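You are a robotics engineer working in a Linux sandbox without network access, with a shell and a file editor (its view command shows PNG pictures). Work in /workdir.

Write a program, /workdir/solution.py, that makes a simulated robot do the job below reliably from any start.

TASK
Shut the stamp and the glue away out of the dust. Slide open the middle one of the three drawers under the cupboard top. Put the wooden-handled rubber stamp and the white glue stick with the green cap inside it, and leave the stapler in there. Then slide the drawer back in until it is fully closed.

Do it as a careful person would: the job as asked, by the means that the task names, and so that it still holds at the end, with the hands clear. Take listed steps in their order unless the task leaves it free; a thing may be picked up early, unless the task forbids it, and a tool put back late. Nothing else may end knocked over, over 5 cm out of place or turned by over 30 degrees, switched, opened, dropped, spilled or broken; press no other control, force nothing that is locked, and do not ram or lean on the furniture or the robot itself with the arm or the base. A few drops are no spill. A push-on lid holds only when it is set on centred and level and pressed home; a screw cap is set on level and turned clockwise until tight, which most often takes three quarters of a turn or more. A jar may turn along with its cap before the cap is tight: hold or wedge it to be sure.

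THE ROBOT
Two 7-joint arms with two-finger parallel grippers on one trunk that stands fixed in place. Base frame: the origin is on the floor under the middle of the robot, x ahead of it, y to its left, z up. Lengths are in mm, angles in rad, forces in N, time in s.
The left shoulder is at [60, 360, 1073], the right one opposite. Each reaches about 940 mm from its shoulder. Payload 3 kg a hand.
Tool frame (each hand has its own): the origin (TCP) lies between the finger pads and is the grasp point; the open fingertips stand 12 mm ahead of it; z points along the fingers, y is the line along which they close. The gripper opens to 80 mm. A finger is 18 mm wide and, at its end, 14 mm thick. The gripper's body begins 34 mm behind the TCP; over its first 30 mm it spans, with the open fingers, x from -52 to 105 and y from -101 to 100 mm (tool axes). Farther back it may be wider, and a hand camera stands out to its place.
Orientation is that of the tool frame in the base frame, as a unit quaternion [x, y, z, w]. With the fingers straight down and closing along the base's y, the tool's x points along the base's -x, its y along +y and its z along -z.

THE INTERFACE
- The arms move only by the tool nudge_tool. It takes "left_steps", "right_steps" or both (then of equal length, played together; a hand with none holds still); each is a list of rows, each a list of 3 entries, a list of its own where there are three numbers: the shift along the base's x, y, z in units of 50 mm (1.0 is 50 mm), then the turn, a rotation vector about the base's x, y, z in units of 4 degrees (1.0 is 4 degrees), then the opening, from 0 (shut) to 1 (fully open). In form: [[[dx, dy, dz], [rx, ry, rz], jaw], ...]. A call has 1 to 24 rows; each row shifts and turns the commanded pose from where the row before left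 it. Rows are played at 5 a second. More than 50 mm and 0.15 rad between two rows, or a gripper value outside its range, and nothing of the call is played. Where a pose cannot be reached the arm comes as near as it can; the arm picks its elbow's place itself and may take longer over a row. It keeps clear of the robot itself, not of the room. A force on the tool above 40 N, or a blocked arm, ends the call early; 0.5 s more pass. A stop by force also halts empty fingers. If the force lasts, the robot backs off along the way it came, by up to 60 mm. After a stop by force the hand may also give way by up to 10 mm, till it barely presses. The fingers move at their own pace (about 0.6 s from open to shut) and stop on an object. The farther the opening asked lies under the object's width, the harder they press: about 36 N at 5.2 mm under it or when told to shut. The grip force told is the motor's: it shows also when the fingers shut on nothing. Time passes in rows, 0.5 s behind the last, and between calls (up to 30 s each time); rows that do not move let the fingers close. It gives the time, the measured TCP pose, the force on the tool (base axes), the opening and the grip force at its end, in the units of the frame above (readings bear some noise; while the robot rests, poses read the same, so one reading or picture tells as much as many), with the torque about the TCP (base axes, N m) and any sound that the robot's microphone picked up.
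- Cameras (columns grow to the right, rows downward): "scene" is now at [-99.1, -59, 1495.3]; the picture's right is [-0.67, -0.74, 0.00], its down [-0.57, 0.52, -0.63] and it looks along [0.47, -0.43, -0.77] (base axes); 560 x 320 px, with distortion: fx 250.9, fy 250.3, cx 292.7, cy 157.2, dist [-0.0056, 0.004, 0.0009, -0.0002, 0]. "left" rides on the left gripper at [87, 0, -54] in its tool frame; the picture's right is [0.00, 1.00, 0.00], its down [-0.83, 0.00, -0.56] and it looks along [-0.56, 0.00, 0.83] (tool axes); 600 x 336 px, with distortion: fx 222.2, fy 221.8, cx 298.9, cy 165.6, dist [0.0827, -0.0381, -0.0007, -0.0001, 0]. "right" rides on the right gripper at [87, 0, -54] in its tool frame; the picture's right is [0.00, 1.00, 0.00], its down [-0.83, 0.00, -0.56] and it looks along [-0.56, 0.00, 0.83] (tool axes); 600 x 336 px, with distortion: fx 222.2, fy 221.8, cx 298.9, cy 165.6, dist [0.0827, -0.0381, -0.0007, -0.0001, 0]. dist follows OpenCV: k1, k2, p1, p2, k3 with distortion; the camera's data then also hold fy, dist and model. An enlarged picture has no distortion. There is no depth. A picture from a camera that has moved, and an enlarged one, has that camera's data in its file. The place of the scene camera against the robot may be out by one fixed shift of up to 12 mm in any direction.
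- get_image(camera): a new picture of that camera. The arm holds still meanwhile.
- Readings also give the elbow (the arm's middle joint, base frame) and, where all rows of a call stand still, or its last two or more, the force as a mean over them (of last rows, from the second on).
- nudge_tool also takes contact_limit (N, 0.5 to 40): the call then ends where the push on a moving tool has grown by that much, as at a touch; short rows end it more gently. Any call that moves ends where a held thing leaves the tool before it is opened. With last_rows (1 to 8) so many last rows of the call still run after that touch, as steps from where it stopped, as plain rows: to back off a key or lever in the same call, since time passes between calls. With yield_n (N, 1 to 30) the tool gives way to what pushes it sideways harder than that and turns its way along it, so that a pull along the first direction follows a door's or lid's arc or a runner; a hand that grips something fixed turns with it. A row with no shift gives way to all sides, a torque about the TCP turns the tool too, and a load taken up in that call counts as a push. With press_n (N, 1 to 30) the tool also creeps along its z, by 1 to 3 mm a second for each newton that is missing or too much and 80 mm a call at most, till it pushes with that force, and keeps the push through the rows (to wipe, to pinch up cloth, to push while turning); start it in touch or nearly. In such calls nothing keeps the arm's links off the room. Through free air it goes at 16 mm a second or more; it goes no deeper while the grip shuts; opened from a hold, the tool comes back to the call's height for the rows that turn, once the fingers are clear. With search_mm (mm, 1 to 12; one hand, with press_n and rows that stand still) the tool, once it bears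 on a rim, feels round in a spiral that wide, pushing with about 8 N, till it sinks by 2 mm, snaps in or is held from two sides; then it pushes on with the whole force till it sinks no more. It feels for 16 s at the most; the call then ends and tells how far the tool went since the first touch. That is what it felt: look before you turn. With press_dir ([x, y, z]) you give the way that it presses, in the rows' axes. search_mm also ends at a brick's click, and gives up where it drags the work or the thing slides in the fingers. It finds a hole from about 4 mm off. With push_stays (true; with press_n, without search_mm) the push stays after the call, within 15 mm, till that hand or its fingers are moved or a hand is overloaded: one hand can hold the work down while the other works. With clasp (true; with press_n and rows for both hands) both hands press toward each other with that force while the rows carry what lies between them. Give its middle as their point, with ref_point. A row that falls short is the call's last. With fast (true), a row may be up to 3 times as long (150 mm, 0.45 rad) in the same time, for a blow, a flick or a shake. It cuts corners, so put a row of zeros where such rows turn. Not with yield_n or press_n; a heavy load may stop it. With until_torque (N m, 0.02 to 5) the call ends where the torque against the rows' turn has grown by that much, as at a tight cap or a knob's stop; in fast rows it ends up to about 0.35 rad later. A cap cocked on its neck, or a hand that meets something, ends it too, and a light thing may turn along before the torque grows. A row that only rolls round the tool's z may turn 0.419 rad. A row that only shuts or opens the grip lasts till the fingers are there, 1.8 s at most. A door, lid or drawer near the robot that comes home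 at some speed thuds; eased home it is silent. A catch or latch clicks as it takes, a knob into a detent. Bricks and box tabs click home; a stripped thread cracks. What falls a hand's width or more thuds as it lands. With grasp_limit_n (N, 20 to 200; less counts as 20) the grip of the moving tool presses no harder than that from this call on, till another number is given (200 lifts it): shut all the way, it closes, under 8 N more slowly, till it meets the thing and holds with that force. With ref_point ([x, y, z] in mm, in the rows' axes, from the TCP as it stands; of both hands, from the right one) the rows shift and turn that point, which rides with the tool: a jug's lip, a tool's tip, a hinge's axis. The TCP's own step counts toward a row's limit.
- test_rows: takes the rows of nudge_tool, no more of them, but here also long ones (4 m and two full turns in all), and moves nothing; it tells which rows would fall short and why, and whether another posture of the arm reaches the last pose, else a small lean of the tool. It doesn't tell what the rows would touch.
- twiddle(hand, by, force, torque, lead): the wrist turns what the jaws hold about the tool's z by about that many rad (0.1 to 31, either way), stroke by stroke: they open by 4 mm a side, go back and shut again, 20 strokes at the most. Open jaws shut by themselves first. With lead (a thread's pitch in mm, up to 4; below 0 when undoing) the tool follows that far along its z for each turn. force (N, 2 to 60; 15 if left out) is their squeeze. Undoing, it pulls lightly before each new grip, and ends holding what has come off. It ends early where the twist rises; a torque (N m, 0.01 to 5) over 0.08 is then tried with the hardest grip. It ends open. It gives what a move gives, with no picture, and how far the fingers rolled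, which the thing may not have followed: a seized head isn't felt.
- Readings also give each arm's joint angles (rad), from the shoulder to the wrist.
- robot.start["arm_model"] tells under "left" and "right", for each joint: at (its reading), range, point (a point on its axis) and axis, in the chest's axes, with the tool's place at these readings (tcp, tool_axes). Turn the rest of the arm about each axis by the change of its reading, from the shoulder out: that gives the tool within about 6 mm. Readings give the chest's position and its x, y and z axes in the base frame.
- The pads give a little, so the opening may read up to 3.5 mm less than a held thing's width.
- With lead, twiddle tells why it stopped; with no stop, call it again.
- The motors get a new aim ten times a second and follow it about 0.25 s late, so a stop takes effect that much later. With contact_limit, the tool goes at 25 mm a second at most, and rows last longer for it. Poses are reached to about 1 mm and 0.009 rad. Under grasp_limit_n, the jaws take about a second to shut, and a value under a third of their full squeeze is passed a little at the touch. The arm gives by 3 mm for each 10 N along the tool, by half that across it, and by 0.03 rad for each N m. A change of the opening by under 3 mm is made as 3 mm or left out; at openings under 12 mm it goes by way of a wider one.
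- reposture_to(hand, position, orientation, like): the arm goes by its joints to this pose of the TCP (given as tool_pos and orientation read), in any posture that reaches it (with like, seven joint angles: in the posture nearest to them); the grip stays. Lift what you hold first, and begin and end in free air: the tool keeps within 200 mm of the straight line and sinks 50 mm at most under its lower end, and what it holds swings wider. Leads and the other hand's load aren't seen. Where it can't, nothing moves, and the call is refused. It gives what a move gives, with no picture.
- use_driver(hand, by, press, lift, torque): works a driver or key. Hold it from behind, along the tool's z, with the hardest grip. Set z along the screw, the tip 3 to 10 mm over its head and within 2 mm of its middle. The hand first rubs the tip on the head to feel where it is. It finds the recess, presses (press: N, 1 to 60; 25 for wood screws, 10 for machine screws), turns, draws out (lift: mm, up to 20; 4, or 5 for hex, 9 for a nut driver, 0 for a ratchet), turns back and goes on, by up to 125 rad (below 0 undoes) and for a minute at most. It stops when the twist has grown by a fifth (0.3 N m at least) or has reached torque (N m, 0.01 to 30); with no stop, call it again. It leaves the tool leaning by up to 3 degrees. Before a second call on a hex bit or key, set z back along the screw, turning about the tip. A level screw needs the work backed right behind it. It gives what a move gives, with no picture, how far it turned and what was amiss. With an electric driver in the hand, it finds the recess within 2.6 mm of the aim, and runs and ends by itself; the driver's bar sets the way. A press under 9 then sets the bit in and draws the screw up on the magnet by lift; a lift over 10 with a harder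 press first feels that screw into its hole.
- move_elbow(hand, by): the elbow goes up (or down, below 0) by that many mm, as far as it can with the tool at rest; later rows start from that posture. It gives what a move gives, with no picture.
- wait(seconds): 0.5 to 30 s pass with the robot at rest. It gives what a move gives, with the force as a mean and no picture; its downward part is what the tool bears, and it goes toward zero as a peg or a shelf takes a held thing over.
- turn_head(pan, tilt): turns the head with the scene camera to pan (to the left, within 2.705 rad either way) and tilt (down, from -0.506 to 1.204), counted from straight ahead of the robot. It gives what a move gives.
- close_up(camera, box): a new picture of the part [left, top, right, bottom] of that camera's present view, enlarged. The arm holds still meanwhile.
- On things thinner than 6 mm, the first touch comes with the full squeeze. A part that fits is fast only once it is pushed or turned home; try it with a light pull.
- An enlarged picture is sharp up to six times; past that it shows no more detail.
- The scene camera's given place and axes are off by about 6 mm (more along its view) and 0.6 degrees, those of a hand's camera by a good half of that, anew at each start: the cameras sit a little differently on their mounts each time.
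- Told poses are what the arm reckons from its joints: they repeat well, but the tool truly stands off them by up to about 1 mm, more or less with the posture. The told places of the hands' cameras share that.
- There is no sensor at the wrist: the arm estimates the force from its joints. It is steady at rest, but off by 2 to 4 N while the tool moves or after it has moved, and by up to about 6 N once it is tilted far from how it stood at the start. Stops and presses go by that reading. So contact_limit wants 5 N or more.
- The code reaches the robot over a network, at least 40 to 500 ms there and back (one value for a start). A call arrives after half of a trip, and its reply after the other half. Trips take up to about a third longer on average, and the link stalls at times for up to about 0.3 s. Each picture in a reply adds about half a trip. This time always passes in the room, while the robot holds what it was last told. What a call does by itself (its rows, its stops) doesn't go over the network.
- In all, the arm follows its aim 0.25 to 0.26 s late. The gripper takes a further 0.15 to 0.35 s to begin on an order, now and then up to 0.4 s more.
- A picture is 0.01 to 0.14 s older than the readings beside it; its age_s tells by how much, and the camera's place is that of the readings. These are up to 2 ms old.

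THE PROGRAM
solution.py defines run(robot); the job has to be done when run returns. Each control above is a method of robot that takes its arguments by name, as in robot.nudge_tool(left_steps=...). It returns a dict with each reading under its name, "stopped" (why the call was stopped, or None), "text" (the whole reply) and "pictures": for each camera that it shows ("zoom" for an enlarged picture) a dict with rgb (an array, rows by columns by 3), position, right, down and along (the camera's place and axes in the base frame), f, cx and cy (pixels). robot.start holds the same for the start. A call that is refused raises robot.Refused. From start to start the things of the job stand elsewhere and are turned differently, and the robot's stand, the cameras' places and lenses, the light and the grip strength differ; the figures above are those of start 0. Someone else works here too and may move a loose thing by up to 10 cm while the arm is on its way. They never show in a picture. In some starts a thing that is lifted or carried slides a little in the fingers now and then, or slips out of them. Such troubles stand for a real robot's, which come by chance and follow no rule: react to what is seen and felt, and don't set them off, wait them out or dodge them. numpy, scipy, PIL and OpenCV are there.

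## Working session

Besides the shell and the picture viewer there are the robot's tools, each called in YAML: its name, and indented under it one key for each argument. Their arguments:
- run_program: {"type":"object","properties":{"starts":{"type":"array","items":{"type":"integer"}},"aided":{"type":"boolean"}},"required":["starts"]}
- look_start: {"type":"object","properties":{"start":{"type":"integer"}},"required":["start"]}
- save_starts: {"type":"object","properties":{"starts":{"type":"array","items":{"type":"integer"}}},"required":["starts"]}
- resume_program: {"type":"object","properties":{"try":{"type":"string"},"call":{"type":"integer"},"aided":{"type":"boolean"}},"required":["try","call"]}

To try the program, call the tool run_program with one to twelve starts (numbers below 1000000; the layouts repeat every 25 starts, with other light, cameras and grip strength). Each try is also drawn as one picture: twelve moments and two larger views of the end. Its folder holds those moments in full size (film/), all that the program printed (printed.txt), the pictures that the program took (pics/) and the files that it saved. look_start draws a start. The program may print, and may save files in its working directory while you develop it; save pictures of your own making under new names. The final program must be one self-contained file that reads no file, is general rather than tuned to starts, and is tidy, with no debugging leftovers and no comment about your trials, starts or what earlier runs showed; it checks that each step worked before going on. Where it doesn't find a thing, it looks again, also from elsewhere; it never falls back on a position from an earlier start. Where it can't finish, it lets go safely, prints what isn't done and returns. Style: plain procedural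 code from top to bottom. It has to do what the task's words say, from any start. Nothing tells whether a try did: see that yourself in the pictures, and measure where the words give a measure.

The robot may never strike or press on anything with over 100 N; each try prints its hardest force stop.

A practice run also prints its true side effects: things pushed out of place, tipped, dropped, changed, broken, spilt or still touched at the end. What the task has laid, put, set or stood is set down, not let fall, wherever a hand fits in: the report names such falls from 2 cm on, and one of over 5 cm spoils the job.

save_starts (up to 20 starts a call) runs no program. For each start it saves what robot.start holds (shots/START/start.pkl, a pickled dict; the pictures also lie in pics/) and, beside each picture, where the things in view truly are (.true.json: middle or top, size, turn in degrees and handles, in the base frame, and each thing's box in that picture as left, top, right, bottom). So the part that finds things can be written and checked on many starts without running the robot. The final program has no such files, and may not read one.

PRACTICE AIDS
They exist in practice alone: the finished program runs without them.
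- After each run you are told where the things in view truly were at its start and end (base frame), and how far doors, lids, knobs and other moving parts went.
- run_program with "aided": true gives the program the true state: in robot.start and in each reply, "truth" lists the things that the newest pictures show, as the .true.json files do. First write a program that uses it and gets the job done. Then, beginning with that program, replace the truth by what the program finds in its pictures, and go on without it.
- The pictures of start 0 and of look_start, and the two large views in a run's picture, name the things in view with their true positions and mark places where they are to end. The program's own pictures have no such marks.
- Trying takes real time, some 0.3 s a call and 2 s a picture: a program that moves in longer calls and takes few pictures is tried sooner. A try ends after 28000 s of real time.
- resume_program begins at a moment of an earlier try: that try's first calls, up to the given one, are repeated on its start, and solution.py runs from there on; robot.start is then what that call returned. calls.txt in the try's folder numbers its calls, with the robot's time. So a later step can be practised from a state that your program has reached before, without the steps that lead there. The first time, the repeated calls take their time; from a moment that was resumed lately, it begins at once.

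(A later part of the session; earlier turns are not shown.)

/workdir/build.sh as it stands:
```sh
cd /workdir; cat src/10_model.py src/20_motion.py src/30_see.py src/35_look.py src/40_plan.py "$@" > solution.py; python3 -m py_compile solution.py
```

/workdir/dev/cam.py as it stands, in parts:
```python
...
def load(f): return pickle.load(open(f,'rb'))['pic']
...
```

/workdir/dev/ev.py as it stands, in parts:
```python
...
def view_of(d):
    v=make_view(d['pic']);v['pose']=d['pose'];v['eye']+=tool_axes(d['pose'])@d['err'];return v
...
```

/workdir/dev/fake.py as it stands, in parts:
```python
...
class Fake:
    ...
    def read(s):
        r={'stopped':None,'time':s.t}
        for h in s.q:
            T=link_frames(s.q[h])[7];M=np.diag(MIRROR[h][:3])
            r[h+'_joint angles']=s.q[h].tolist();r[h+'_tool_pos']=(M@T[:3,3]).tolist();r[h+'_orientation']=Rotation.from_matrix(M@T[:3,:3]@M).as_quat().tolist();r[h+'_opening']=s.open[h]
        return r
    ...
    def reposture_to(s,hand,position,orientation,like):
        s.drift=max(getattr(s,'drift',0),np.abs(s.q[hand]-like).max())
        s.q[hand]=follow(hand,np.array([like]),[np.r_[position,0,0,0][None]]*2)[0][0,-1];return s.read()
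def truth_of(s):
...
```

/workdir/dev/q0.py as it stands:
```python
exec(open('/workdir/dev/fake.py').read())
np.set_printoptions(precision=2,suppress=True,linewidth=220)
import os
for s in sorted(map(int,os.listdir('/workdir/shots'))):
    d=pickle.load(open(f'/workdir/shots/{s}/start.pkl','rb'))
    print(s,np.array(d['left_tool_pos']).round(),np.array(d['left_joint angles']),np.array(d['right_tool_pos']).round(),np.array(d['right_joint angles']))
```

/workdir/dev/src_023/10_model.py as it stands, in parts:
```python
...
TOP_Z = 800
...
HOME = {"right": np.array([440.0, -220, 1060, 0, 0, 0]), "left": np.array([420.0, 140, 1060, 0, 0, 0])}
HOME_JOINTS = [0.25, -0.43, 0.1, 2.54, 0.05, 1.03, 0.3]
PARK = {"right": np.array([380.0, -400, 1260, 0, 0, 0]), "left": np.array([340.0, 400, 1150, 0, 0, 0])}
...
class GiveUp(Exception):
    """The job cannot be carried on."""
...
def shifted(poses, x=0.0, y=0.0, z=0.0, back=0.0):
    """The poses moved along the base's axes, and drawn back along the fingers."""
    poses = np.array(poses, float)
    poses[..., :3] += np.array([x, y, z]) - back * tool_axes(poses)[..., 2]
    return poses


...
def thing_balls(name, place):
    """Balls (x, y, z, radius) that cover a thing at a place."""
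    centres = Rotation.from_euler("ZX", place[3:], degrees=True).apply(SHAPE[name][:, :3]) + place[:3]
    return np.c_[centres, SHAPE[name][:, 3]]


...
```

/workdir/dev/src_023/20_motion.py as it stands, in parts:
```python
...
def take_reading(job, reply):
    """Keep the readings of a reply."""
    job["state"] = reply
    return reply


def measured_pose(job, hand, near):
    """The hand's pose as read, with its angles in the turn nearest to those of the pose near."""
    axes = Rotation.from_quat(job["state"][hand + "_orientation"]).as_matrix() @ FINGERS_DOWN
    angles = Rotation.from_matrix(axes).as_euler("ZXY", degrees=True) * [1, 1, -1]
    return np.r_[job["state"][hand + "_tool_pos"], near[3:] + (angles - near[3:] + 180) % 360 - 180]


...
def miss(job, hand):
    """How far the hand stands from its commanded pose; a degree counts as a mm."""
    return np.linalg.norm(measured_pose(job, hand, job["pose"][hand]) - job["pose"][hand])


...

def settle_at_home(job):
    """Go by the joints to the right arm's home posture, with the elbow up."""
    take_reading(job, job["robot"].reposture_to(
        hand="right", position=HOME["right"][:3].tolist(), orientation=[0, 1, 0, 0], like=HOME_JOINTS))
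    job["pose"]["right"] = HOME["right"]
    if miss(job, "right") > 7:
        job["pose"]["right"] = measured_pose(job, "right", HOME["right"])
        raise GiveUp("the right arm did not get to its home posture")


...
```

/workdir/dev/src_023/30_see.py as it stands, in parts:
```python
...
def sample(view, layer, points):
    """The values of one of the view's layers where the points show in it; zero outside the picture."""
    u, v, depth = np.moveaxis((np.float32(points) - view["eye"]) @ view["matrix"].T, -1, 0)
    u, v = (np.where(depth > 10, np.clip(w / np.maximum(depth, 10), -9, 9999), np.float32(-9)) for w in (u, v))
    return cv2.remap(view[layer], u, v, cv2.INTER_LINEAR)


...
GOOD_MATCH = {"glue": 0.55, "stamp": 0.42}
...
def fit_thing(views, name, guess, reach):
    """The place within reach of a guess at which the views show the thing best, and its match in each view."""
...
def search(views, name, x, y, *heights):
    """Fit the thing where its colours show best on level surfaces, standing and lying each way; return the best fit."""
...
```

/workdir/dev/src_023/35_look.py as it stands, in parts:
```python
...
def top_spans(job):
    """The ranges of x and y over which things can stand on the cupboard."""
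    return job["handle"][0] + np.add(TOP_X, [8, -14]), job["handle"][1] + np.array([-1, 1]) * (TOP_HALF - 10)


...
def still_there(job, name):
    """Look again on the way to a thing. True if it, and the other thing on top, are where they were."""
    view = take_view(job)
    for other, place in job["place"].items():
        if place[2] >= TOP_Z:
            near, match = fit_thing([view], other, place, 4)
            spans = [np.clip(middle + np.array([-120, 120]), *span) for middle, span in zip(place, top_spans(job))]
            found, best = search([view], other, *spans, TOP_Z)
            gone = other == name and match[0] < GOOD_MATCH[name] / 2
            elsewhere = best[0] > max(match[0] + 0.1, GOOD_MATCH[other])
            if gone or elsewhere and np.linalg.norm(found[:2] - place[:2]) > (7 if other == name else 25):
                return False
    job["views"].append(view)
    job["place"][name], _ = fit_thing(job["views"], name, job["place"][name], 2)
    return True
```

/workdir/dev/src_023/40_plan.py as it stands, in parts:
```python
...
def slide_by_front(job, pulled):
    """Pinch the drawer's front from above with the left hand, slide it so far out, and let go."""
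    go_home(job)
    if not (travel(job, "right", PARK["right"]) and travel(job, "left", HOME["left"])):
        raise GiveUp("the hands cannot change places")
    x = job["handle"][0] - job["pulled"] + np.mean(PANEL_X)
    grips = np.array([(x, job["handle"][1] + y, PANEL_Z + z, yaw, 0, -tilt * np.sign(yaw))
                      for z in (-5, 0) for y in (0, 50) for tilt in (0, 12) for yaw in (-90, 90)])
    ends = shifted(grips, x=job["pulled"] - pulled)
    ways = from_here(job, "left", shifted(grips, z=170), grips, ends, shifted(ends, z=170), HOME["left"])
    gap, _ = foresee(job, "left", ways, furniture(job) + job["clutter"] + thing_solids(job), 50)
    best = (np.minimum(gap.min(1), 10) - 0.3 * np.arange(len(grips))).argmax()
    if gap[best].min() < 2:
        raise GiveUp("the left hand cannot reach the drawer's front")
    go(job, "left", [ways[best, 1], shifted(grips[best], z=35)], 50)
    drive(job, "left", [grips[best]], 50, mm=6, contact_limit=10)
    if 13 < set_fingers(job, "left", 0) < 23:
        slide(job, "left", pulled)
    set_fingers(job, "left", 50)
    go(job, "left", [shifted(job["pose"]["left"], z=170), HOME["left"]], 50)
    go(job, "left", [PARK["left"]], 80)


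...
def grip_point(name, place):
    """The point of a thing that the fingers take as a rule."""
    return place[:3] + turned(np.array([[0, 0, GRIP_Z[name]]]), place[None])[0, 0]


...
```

View /workdir/dev/m0.png

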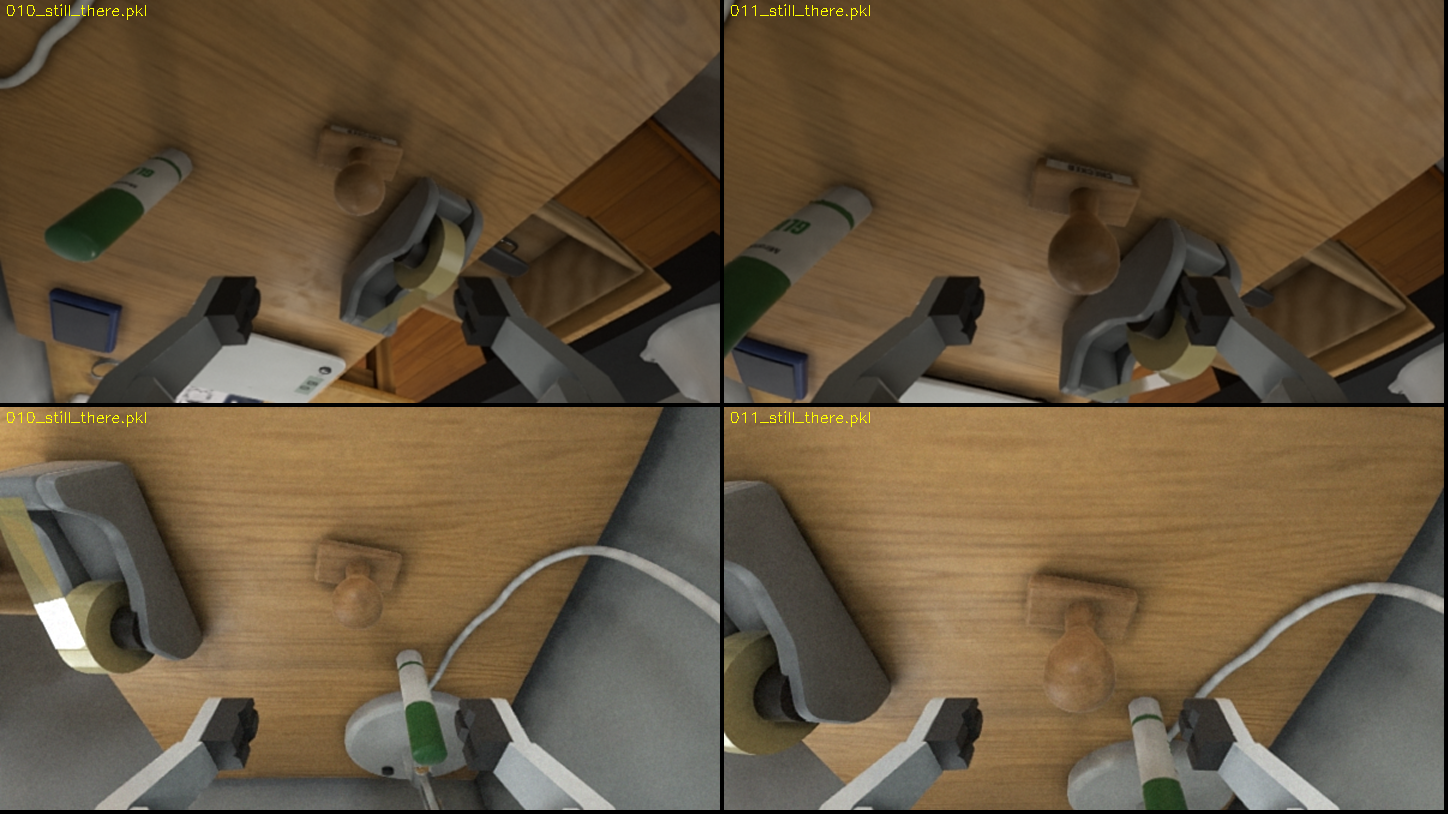

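```bash
cd /workdir && cat dev/pl.py | head; cat > dev/ev4.py <<'E'
# all stored still_there views: match at the known place against the best elsewhere
exec(open('/workdir/dev/ev.py').read())
a,b=map(int,sys.argv[1].split('/'))
for r in sorted(glob.glob('/workdir/runs/02[0-9]*')+glob.glob('/workdir/runs/0[3-9]*'))[a::b]:
    for f in sorted(glob.glob(r+'/*_still_there.pkl')):
        d=pickle.load(open(f,'rb'));v=view_of(d)
        name=min(d['place'],key=lambda n:np.linalg.norm(grip_point(n,d['place'][n])-shifted(d['pose'],back=-60)[:3]))
        for other,place in d['place'].items():
            if place[2]>=TOP_Z:
                near,match=fit_thing([v],other,place,4)
                spans=[np.clip(m+np.array([-120,120]),*s) for m,s in zip(place,top_spans(d))]
                found,best=search([v],other,*spans,TOP_Z)
                dist=np.linalg.norm(found[:2]-place[:2])
                seen=sample(v,'free',thing_balls(other,place)[None,:,:3]).mean()
                print(f.split('runs/')[1][:15],'own' if other==name else 'oth',other,int(place[4]),f'match {match[0]:.2f} best {best[0]:.2f} dist {dist:.0f} lean {found[4]:.0f} seen {seen:.2f}',flush=True)
E
nproc; for i in 0 1 2 3; do OMP_NUM_THREADS=1 python3 dev/ev4.py $i/4 > dev/ev4_$i.txt & done; wait; cat dev/ev4_?.txt | wc -l; cat dev/ev4_?.txt | awk '($10>7 && $8>$6+0.03 && $8>0.4) || ($2=="own" && $6<0.45)'
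```

```text
"""Planner-only harness."""
import sys,os,time,json,glob,pickle
for f in ('10_model','20_motion','30_see','35_look','40_plan'): exec(open(f'/workdir/src/{f}.py').read())
np.set_printoptions(precision=1,suppress=True,linewidth=220)
def truth_of(s):
    T={}
    for f in glob.glob(f'/workdir/shots/{s}/pics/*.true.json'):
        for t in json.load(open(f))['things']:
            if 'centre' in t: T[t['name']]=t
    return T
2
209
020_start11/028 own stamp 0 match 0.34 best 0.36 dist 6 lean 0 seen 1.00
020_start27/011 oth stamp 0 match 0.41 best 0.44 dist 40 lean 90 seen 0.75
021_start11/018 own stamp 0 match 0.24 best 0.28 dist 6 lean 0 seen 1.00
022_start55/010 own stamp 0 match 0.10 best 0.76 dist 25 lean 0 seen 1.00
022_start55/023 own glue 0 match 0.14 best 1.05 dist 23 lean 0 seen 1.00
023_start50/018 own stamp 0 match 0.37 best 0.36 dist 3 lean 0 seen 1.00
023_start57/010 own stamp 0 match 0.23 best 0.25 dist 11 lean 0 seen 1.00
022_start57/010 own stamp 0 match 0.13 best 0.65 dist 27 lean 0 seen 1.00
022_start57/010 oth glue 0 match 0.50 best 0.67 dist 11 lean 90 seen 0.86
022_start57/015 own stamp 0 match 0.28 best 0.05 dist 117 lean 0 seen 1.00
022_start57/016 own stamp 0 match 0.42 best 0.47 dist 1 lean 0 seen 1.00
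023_start51/011 oth glue 0 match 0.48 best 0.67 dist 82 lean 90 seen 0.86
023_start51/017 oth glue 0 match 0.49 best 0.65 dist 38 lean 90 seen 0.86
023_start58/011 oth glue 0 match 0.44 best 0.68 dist 14 lean 90 seen 0.71
023_start64/011 oth glue 0 match 0.38 best 0.67 dist 134 lean 90 seen 0.71
023_start64/017 oth glue 0 match 0.38 best 0.68 dist 136 lean 90 seen 0.71
020_start15/017 own stamp 0 match 0.39 best 0.39 dist 6 lean 0 seen 1.00
020_start42/019 own stamp 0 match 0.39 best 0.34 dist 2 lean 0 seen 1.00
021_start52/024 own stamp 0 match 0.41 best 0.41 dist 4 lean 0 seen 1.00
022_start59/010 own stamp 0 match 0.13 best 0.88 dist 56 lean 0 seen 1.00
022_start59/023 own glue 0 match 0.48 best 0.99 dist 11 lean 0 seen 1.00
023_start53/018 own stamp 0 match 0.36 best 0.06 dist 125 lean 0 seen 1.00
023_start53/019 own stamp 0 match 0.37 best 0.37 dist 6 lean 0 seen 1.00
022_start63/010 own glue 0 match 0.08 best 1.03 dist 23 lean 0 seen 1.00
022_start63/023 own stamp 0 match 0.00 best 0.49 dist 91 lean 0 seen 1.00
023_start60/011 oth glue 0 match 0.63 best 0.70 dist 125 lean 90 seen 0.86
```

save_starts:
  starts: [56,31,81]

```text
shots/56: start.pkl, pics/000_scene.true.json, pics/000_right.true.json, pics/000_left.true.json
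shots/31: start.pkl, pics/000_scene.true.json, pics/000_right.true.json, pics/000_left.true.json
shots/81: start.pkl, pics/000_scene.true.json, pics/000_right.true.json, pics/000_left.true.json
```

```bash
cd /workdir && python3 dev/q0.py | tail -3; grep -h "'settle_at_home', 'go_home', 'slide_by_front'" runs/0*/log.txt | awk '{print $15,$16,$17,$18}' | sort | uniq -c | sort -k3 | awk '{print $2,$3,$4,$5}' | cut -c1-30 | sort | head -8
```

```text
31 [ 480.   73. 1042.] [ 0.45 -0.08  0.14  2.24  0.01  0.98  0.59] [ 534. -357. 1072.] [ 0.02 -0.22 -0.01  2.31 -0.    1.05  0.01]
56 [ 409.   32. 1065.] [-0.45 -0.46  1.1   2.29  0.46  1.12  0.4 ] [ 413. -254. 1086.] [ 0.19 -0.57  0.09  2.59  0.06  1.13  0.24]
81 [ 612.  101. 1089.] [ 0.35  0.17  0.09  1.8  -0.02  1.17  0.45] [ 473. -312. 1104.] [ 0.02 -0.43  0.09  2.42  0.04  1.15  0.08]
q [-0.433, -0.927, 0.211,
q [0.01, -0.909, -0.112,
q [0.012, -0.911, -0.11,
q [0.023, -0.908, -0.12,
q [0.023, -0.911, -0.12,
q [0.072, -0.916, -0.155,
q [0.077, -0.916, -0.162,
q [0.079, -0.916, -0.161,
```

```bash
cd /workdir && python3 - <<'E'
import re
def sub(f,a,b,n=1):
    s=open(f).read(); assert s.count(a)>=1,(f,a); 
    if n: assert s.count(a)==n,(f,a,s.count(a))
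    open(f,'w').write(s.replace(a,b))
sub('src/10_model.py','HOME_JOINTS = [0.25, -0.43, 0.1, 2.54, 0.05, 1.03, 0.3]',
 'HOME_JOINTS = {"right": [0.25, -0.43, 0.1, 2.54, 0.05, 1.03, 0.3], "left": [0.4, -0.37, 0.14, 2.49, 0.06, 1.03, 0.5]}')
sub('src/20_motion.py','''def settle_at_home(job):
    """Go by the joints to the right arm's home posture, with the elbow up."""
    take_reading(job, job["robot"].reposture_to(
        hand="right", position=HOME["right"][:3].tolist(), orientation=[0, 1, 0, 0], like=HOME_JOINTS))
    job["pose"]["right"] = HOME["right"]
    if miss(job, "right") > 7:
        job["pose"]["right"] = measured_pose(job, "right", HOME["right"])
        raise GiveUp("the right arm did not get to its home posture")
''','''def settle_at_home(job, hand):
    """Go by the joints to an arm's home posture, with the elbow up."""
    take_reading(job, job["robot"].reposture_to(
        hand=hand, position=HOME[hand][:3].tolist(), orientation=[0, 1, 0, 0], like=HOME_JOINTS[hand]))
    job["pose"][hand] = HOME[hand]
    if miss(job, hand) > 7:
        job["pose"][hand] = measured_pose(job, hand, HOME[hand])
        raise GiveUp(f"the {hand} arm did not get to its home posture")
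''')
sub('src/20_motion.py','    settle_at_home(job)\n','    settle_at_home(job, "right")\n')
sub('src/40_plan.py','        settle_at_home(job)\n','        settle_at_home(job, "right")\n')
sub('src/40_plan.py','''        raise GiveUp("the hands cannot change places")
''','''        raise GiveUp("the hands cannot change places")
    settle_at_home(job, "left")
''')
sub('src/35_look.py','''            near, match = fit_thing([view], other, place, 4)
''','''            _, match = fit_thing([view], other, place, 4)
''')
sub('src/35_look.py','''            gone = other == name and match[0] < GOOD_MATCH[name] / 2
            elsewhere = best[0] > max(match[0] + 0.1, GOOD_MATCH[other])
            if gone or elsewhere and np.linalg.norm(found[:2] - place[:2]) > (7 if other == name else 25):
                return False
''','''            faint = match[0] < GOOD_MATCH[other] / 2
            elsewhere = best[0] > max(match[0] + 0.1, GOOD_MATCH[other]) and np.linalg.norm(found[:2] - place[:2]) > 7
            if faint and elsewhere or other == name and (faint or elsewhere):
                return False
''')
sub('dev/fake.py',"[np.r_[position,0,0,0][None]]*2)","[np.r_[position,0,0,0][None]]*3)")
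E
```

```text
(no output)
```

save_starts:
  starts: [100,101,102,103,104,105,106,107,108,109,110,111,112,113,114,115,116,117,118,119]

```text
shots/100: start.pkl, pics/000_scene.true.json, pics/000_right.true.json, pics/000_left.true.json
shots/101: start.pkl, pics/000_scene.true.json, pics/000_right.true.json, pics/000_left.true.json
shots/102: start.pkl, pics/000_scene.true.json, pics/000_right.true.json, pics/000_left.true.json
shots/103: start.pkl, pics/000_scene.true.json, pics/000_right.true.json, pics/000_left.true.json
shots/104: start.pkl, pics/000_scene.true.json, pics/000_right.true.json, pics/000_left.true.json
shots/105: start.pkl, pics/000_scene.true.json, pics/000_right.true.json, pics/000_left.true.json
shots/106: start.pkl, pics/000_scene.true.json, pics/000_right.true.json, pics/000_left.true.json
shots/107: start.pkl, pics/000_scene.true.json, pics/000_right.true.json, pics/000_left.true.json
shots/108: start.pkl, pics/000_scene.true.json, pics/000_right.true.json, pics/000_left.true.json
shots/109: start.pkl, pics/000_scene.true.json, pics/000_right.true.json, pics/000_left.true.json
shots/110: start.pkl, pics/000_scene.true.json, pics/000_right.true.json, pics/000_left.true.json
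shots/111: start.pkl, pics/000_scene.true.json, pics/000_right.true.json, pics/000_left.true.json
shots/112: start.pkl, pics/000_scene.true.json, pics/000_right.true.json, pics/000_left.true.json
shots/113: start.pkl, pics/000_scene.true.json, pics/000_right.true.json, pics/000_left.true.json
shots/114: start.pkl, pics/000_scene.true.json, pics/000_right.true.json, pics/000_left.true.json
shots/115: start.pkl, pics/000_scene.true.json, pics/000_right.true.json, pics/000_left.true.json
shots/116: start.pkl, pics/000_scene.true.json, pics/000_right.true.json, pics/000_left.true.json
shots/117: start.pkl, pics/000_scene.true.json, pics/000_right.true.json, pics/000_left.true.json
shots/118: start.pkl, pics/000_scene.true.json, pics/000_right.true.json, pics/000_left.true.json
shots/119: start.pkl, pics/000_scene.true.json, pics/000_right.true.json, pics/000_left.true.json
```

save_starts:
  starts: [125,126,127,128,129,130,131,132,133,134,135,136,137,138,139,140,141,142,143,144]

```text
shots/125: start.pkl, pics/000_scene.true.json, pics/000_right.true.json, pics/000_left.true.json
shots/126: start.pkl, pics/000_scene.true.json, pics/000_right.true.json, pics/000_left.true.json
shots/127: start.pkl, pics/000_scene.true.json, pics/000_right.true.json, pics/000_left.true.json
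shots/128: start.pkl, pics/000_scene.true.json, pics/000_right.true.json, pics/000_left.true.json
shots/129: start.pkl, pics/000_scene.true.json, pics/000_right.true.json, pics/000_left.true.json
shots/130: start.pkl, pics/000_scene.true.json, pics/000_right.true.json, pics/000_left.true.json
shots/131: start.pkl, pics/000_scene.true.json, pics/000_right.true.json, pics/000_left.true.json
shots/132: start.pkl, pics/000_scene.true.json, pics/000_right.true.json, pics/000_left.true.json
shots/133: start.pkl, pics/000_scene.true.json, pics/000_right.true.json, pics/000_left.true.json
shots/134: start.pkl, pics/000_scene.true.json, pics/000_right.true.json, pics/000_left.true.json
shots/135: start.pkl, pics/000_scene.true.json, pics/000_right.true.json, pics/000_left.true.json
shots/136: start.pkl, pics/000_scene.true.json, pics/000_right.true.json, pics/000_left.true.json
shots/137: start.pkl, pics/000_scene.true.json, pics/000_right.true.json, pics/000_left.true.json
shots/138: start.pkl, pics/000_scene.true.json, pics/000_right.true.json, pics/000_left.true.json
shots/139: start.pkl, pics/000_scene.true.json, pics/000_right.true.json, pics/000_left.true.json
shots/140: start.pkl, pics/000_scene.true.json, pics/000_right.true.json, pics/000_left.true.json
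shots/141: start.pkl, pics/000_scene.true.json, pics/000_right.true.json, pics/000_left.true.json
shots/142: start.pkl, pics/000_scene.true.json, pics/000_right.true.json, pics/000_left.true.json
shots/143: start.pkl, pics/000_scene.true.json, pics/000_right.true.json, pics/000_left.true.json
shots/144: start.pkl, pics/000_scene.true.json, pics/000_right.true.json, pics/000_left.true.json
```

```bash
cd /workdir && python3 dev/q0.py | tail -40; (OMP_NUM_THREADS=1 python3 dev/smoke.py 56 31 81 $(seq 100 119) > dev/s1.txt 2>&1 &  OMP_NUM_THREADS=1 python3 dev/smoke.py $(seq 125 144) > dev/s2.txt 2>&1; wait); cat dev/s1.txt dev/s2.txt
```

```text
100 [ 409.  -33. 1052.] [-0.09 -0.07  0.92  2.17  0.07  1.02  0.79] [ 428. -536. 1088.] [-0.45 -0.44  0.    2.48  0.    1.1  -0.45]
101 [ 486.   -2. 1104.] [ 0.57  0.01  0.14  1.97 -0.    1.16  0.71] [ 360. -503. 1090.] [-0.41 -0.71 -0.03  2.67 -0.02  1.18 -0.43]
102 [ 482.   58. 1032.] [ 0.53 -0.04  0.09  2.23  0.01  0.96  0.62] [ 455. -492. 1034.] [-0.35 -0.36  0.03  2.55  0.01  0.95 -0.33]
103 [ 484.  -32. 1100.] [ 0.63  0.07  0.12  1.91 -0.01  1.16  0.75] [ 390. -382. 1010.] [-0.11 -0.62  0.04  2.82  0.03  0.93 -0.09]
104 [ 482.   58. 1038.] [ 0.52 -0.05  0.1   2.22  0.01  0.97  0.62] [ 471. -377. 1053.] [-0.05 -0.39  0.01  2.53  0.01  1.   -0.05]
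105 [ 647.   42. 1081.] [ 0.45  0.36  0.06  1.55 -0.02  1.23  0.51] [ 423. -421. 1038.] [-0.22 -0.52  0.05  2.68  0.03  0.99 -0.19]
106 [ 482.   51. 1007.] [ 0.48  0.    0.15  2.24 -0.    0.9   0.63] [ 485. -335. 1094.] [-0.   -0.39  0.06  2.42  0.02  1.11  0.04]
107 [ 531.  135. 1060.] [ 0.36 -0.07  0.09  2.18  0.01  1.03  0.44] [ 516. -309. 1056.] [ 0.02 -0.25  0.09  2.38  0.02  1.    0.09]
108 [ 538.  115. 1072.] [ 0.37 -0.03  0.1   2.1   0.    1.07  0.47] [ 422. -294. 1057.] [ 0.1  -0.55  0.08  2.64  0.05  1.04  0.14]
109 [ 409.   35. 1065.] [ 0.61 -0.21  0.13  2.31  0.03  1.03  0.72] [ 497. -479. 1016.] [-0.28 -0.21  0.02  2.46  0.01  0.89 -0.27]
110 [ 534.   -3. 1055.] [ 0.55  0.16  0.11  1.91 -0.02  1.08  0.67] [ 452. -497. 1010.] [-0.37 -0.32  0.03  2.58  0.01  0.88 -0.35]
111 [ 409.   36. 1078.] [ 0.61 -0.22  0.13  2.29  0.03  1.06  0.72] [ 446. -458. 1021.] [-0.27 -0.39  0.02  2.62  0.01  0.92 -0.26]
112 [ 481.  -58. 1038.] [ 0.7   0.17  0.08  1.94 -0.02  1.03  0.79] [ 408. -508. 1037.] [-0.42 -0.48  0.02  2.65  0.01  0.97 -0.41]
113 [ 560.   22. 1063.] [ 0.48  0.17  0.12  1.87 -0.02  1.1   0.61] [ 346. -416. 1080.] [-0.14 -0.86 -0.05  2.78 -0.04  1.22 -0.15]
114 [ 478.  -85. 1071.] [ 0.73  0.19  0.09  1.83 -0.02  1.13  0.83] [ 360. -378. 1044.] [-0.11 -0.79  0.04  2.84  0.04  1.1  -0.09]
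115 [ 689.   26. 1024.] [ 0.51  0.56 -0.03  1.4   0.02  1.19  0.48] [ 420. -364. 1022.] [-0.06 -0.53  0.05  2.72  0.03  0.94 -0.04]
116 [ 664.  118. 1100.] [ 0.35  0.3   0.04  1.59 -0.01  1.25  0.39] [ 479. -336. 1109.] [ 0.03 -0.42  0.02  2.4   0.01  1.16  0.05]
117 [ 482.   59. 1010.] [ 0.54 -0.02  0.08  2.25  0.    0.9   0.62] [ 498. -422. 1104.] [-0.13 -0.34 -0.01  2.35 -0.    1.13 -0.14]
118 [ 408.   55. 1093.] [ 0.56 -0.28  0.15  2.31  0.04  1.1   0.68] [ 436. -326. 1061.] [ 0.01 -0.52  0.08  2.61  0.05  1.05  0.05]
119 [ 523.  120. 1070.] [ 0.39 -0.07  0.09  2.16  0.01  1.06  0.47] [ 529. -342. 1013.] [ 0.03 -0.16  0.01  2.41  0.    0.89  0.04]
125 [ 407.  -57. 1081.] [ 0.75 -0.02  0.12  2.07  0.    1.09  0.87] [ 410. -470. 1056.] [-0.33 -0.55  0.02  2.65  0.01  1.04 -0.31]
126 [ 572. -115. 1042.] [ 0.69  0.5   0.08  1.45 -0.04  1.2   0.77] [ 414. -502. 1008.] [-0.42 -0.43  0.04  2.68  0.02  0.89 -0.4 ]
127 [ 591.    1. 1074.] [ 0.5   0.28  0.11  1.69 -0.03  1.17  0.61] [ 476. -442. 1006.] [-0.22 -0.29  0.02  2.56  0.01  0.87 -0.2 ]
128 [ 568.   -3. 1037.] [ 0.5   0.26  0.13  1.82 -0.04  1.07  0.64] [ 464. -476. 1029.] [-0.31 -0.33  0.03  2.54  0.01  0.93 -0.29]
129 [ 408.   44. 1106.] [ 0.56 -0.26  0.17  2.26  0.05  1.14  0.7 ] [ 498. -393. 1014.] [-0.09 -0.25  0.02  2.51  0.01  0.89 -0.08]
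130 [ 536.    3. 1047.] [ 0.54  0.16  0.11  1.93 -0.02  1.05  0.66] [ 407. -400. 1100.] [-0.09 -0.65 -0.02  2.61 -0.02  1.19 -0.1 ]
131 [ 596.  110. 1092.] [ 0.35  0.11  0.09  1.87 -0.01  1.16  0.44] [ 425. -332. 1018.] [-0.   -0.5   0.08  2.71  0.05  0.93  0.04]
132 [ 673.  118. 1014.] [ 0.31  0.39  0.07  1.69 -0.03  1.07  0.4 ] [ 465. -333. 1026.] [ 0.01 -0.38  0.06  2.59  0.03  0.93  0.04]
133 [ 479.   77. 1008.] [ 0.49 -0.05  0.1   2.3   0.01  0.89  0.59] [ 436. -362. 1065.] [-0.02 -0.53  0.01  2.61  0.01  1.06 -0.01]
134 [ 608.  105. 1070.] [ 0.35  0.17  0.09  1.85 -0.02  1.12  0.45] [ 464. -328. 1025.] [-0.01 -0.38  0.08  2.59  0.04  0.93  0.05]
135 [ 677.   37. 1011.] [ 0.47  0.51  0.01  1.51 -0.01  1.12  0.48] [ 417. -492. 1084.] [-0.33 -0.53 -0.02  2.56 -0.01  1.11 -0.34]
136 [ 674.   31. 1057.] [ 0.43  0.48  0.07  1.43 -0.04  1.23  0.51] [ 450. -446. 1027.] [-0.24 -0.4   0.02  2.61  0.01  0.93 -0.22]
137 [ 513.  -31. 1076.] [ 0.61  0.15  0.1   1.87 -0.02  1.13  0.72] [ 378. -530. 1028.] [-0.53 -0.53  0.04  2.71  0.02  0.96 -0.51]
138 [ 408.   40. 1047.] [ 0.61 -0.2   0.13  2.35  0.03  0.98  0.72] [ 477. -393. 1021.] [-0.1  -0.33  0.02  2.56  0.01  0.91 -0.09]
139 [ 484.  -29. 1030.] [ 0.64  0.12  0.11  2.02 -0.02  0.99  0.75] [ 369. -551. 1057.] [-0.56 -0.56  0.    2.66  0.    1.05 -0.56]
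140 [ 408.   44. 1110.] [ 0.56 -0.27  0.17  2.25  0.05  1.15  0.7 ] [ 406. -416. 1046.] [-0.21 -0.6   0.05  2.71  0.03  1.03 -0.19]
141 [ 408.   50. 1105.] [ 0.56 -0.28  0.16  2.28  0.05  1.13  0.69] [ 517. -394. 1106.] [-0.07 -0.29 -0.01  2.3  -0.    1.14 -0.07]
142 [ 652.   40. 1048.] [ 0.44  0.41  0.07  1.57 -0.03  1.16  0.51] [ 440. -390. 1088.] [-0.07 -0.53 -0.01  2.55 -0.01  1.12 -0.07]
143 [ 681.  112. 1075.] [ 0.33  0.38  0.07  1.55 -0.03  1.22  0.39] [ 433. -310. 1031.] [ 0.06 -0.48  0.08  2.67  0.04  0.96  0.1 ]
144 [ 483.   46. 1027.] [ 0.48 -0.01  0.15  2.2   0.    0.95  0.64] [ 426. -380. 1105.] [-0.04 -0.59 -0.01  2.55 -0.01  1.18 -0.05]
56 g>in/0 s>in/0 sim 168 cpu 8
31 g>in/0 s>in/0 sim 169 cpu 9
81 g>in/0 s>in/0 sim 169 cpu 9
100 g>in/0 s>in/0 sim 180 cpu 8
101 s>in/0 g>in/0 sim 171 cpu 7
102 g>in/0 s>top/0 s>in/0 sim 204 cpu 10
103 g>in/0 s>in/0 sim 179 cpu 7
104 s>in/0 g>in/0 sim 168 cpu 9
105 s>in/0 g>in/0 sim 171 cpu 8
106 g>in/0 s>in/0 sim 169 cpu 9
107 s>in/0 g>in/0 sim 188 cpu 7
108 s>in/0 g>in/0 sim 176 cpu 8
109 s>in/0 g>in/0 sim 167 cpu 9
110 s>in/0 g>in/0 sim 183 cpu 7
111 g>in/0 s>in/0 sim 175 cpu 9
112 g>in/0 s>top/0 s>in/0 sim 191 cpu 10
113 g>in/0 s>in/0 sim 170 cpu 8
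114 s>in/0 g>in/0 sim 174 cpu 8
115 x g>in/0 x s>in/0 sim 139 cpu 5
116 g>in/0 s>in/0 sim 180 cpu 8
117 g>in/0 s>top/0 s>in/0 sim 204 cpu 9
118 g>in/0 s>in/0 sim 177 cpu 7
119 g>in/0 s>in/0 sim 181 cpu 9
125 g>in/0 s>in/0 sim 180 cpu 7
126 s>in/0 g>in/0 sim 172 cpu 7
127 g>in/0 s>top/0 s>in/0 sim 205 cpu 10
128 g>in/0 s>in/0 sim 180 cpu 7
129 s>in/0 g>in/0 sim 168 cpu 9
130 s>in/0 g>in/0 sim 171 cpu 8
131 g>in/0 s>in/0 sim 169 cpu 9
132 s>in/0 g>in/0 sim 188 cpu 8
133 s>in/0 g>in/0 sim 176 cpu 8
134 s>in/0 g>in/0 sim 167 cpu 10
135 s>in/0 g>in/0 sim 184 cpu 7
136 g>in/0 s>in/0 sim 176 cpu 9
137 g>in/0 s>top/0 s>in/0 sim 191 cpu 10
138 g>in/0 s>in/0 sim 170 cpu 9
139 s>in/0 g>in/0 sim 175 cpu 8
140 x g>in/0 x s>in/0 sim 138 cpu 6
141 g>in/0 s>in/0 sim 181 cpu 8
142 g>in/0 s>top/0 s>in/0 sim 204 cpu 9
143 g>in/0 s>in/0 sim 178 cpu 6
144 g>in/0 s>in/0 sim 181 cpu 10
```

```bash
cd /workdir && sh build.sh dev/hooks.py
```

```text
(no output)
```

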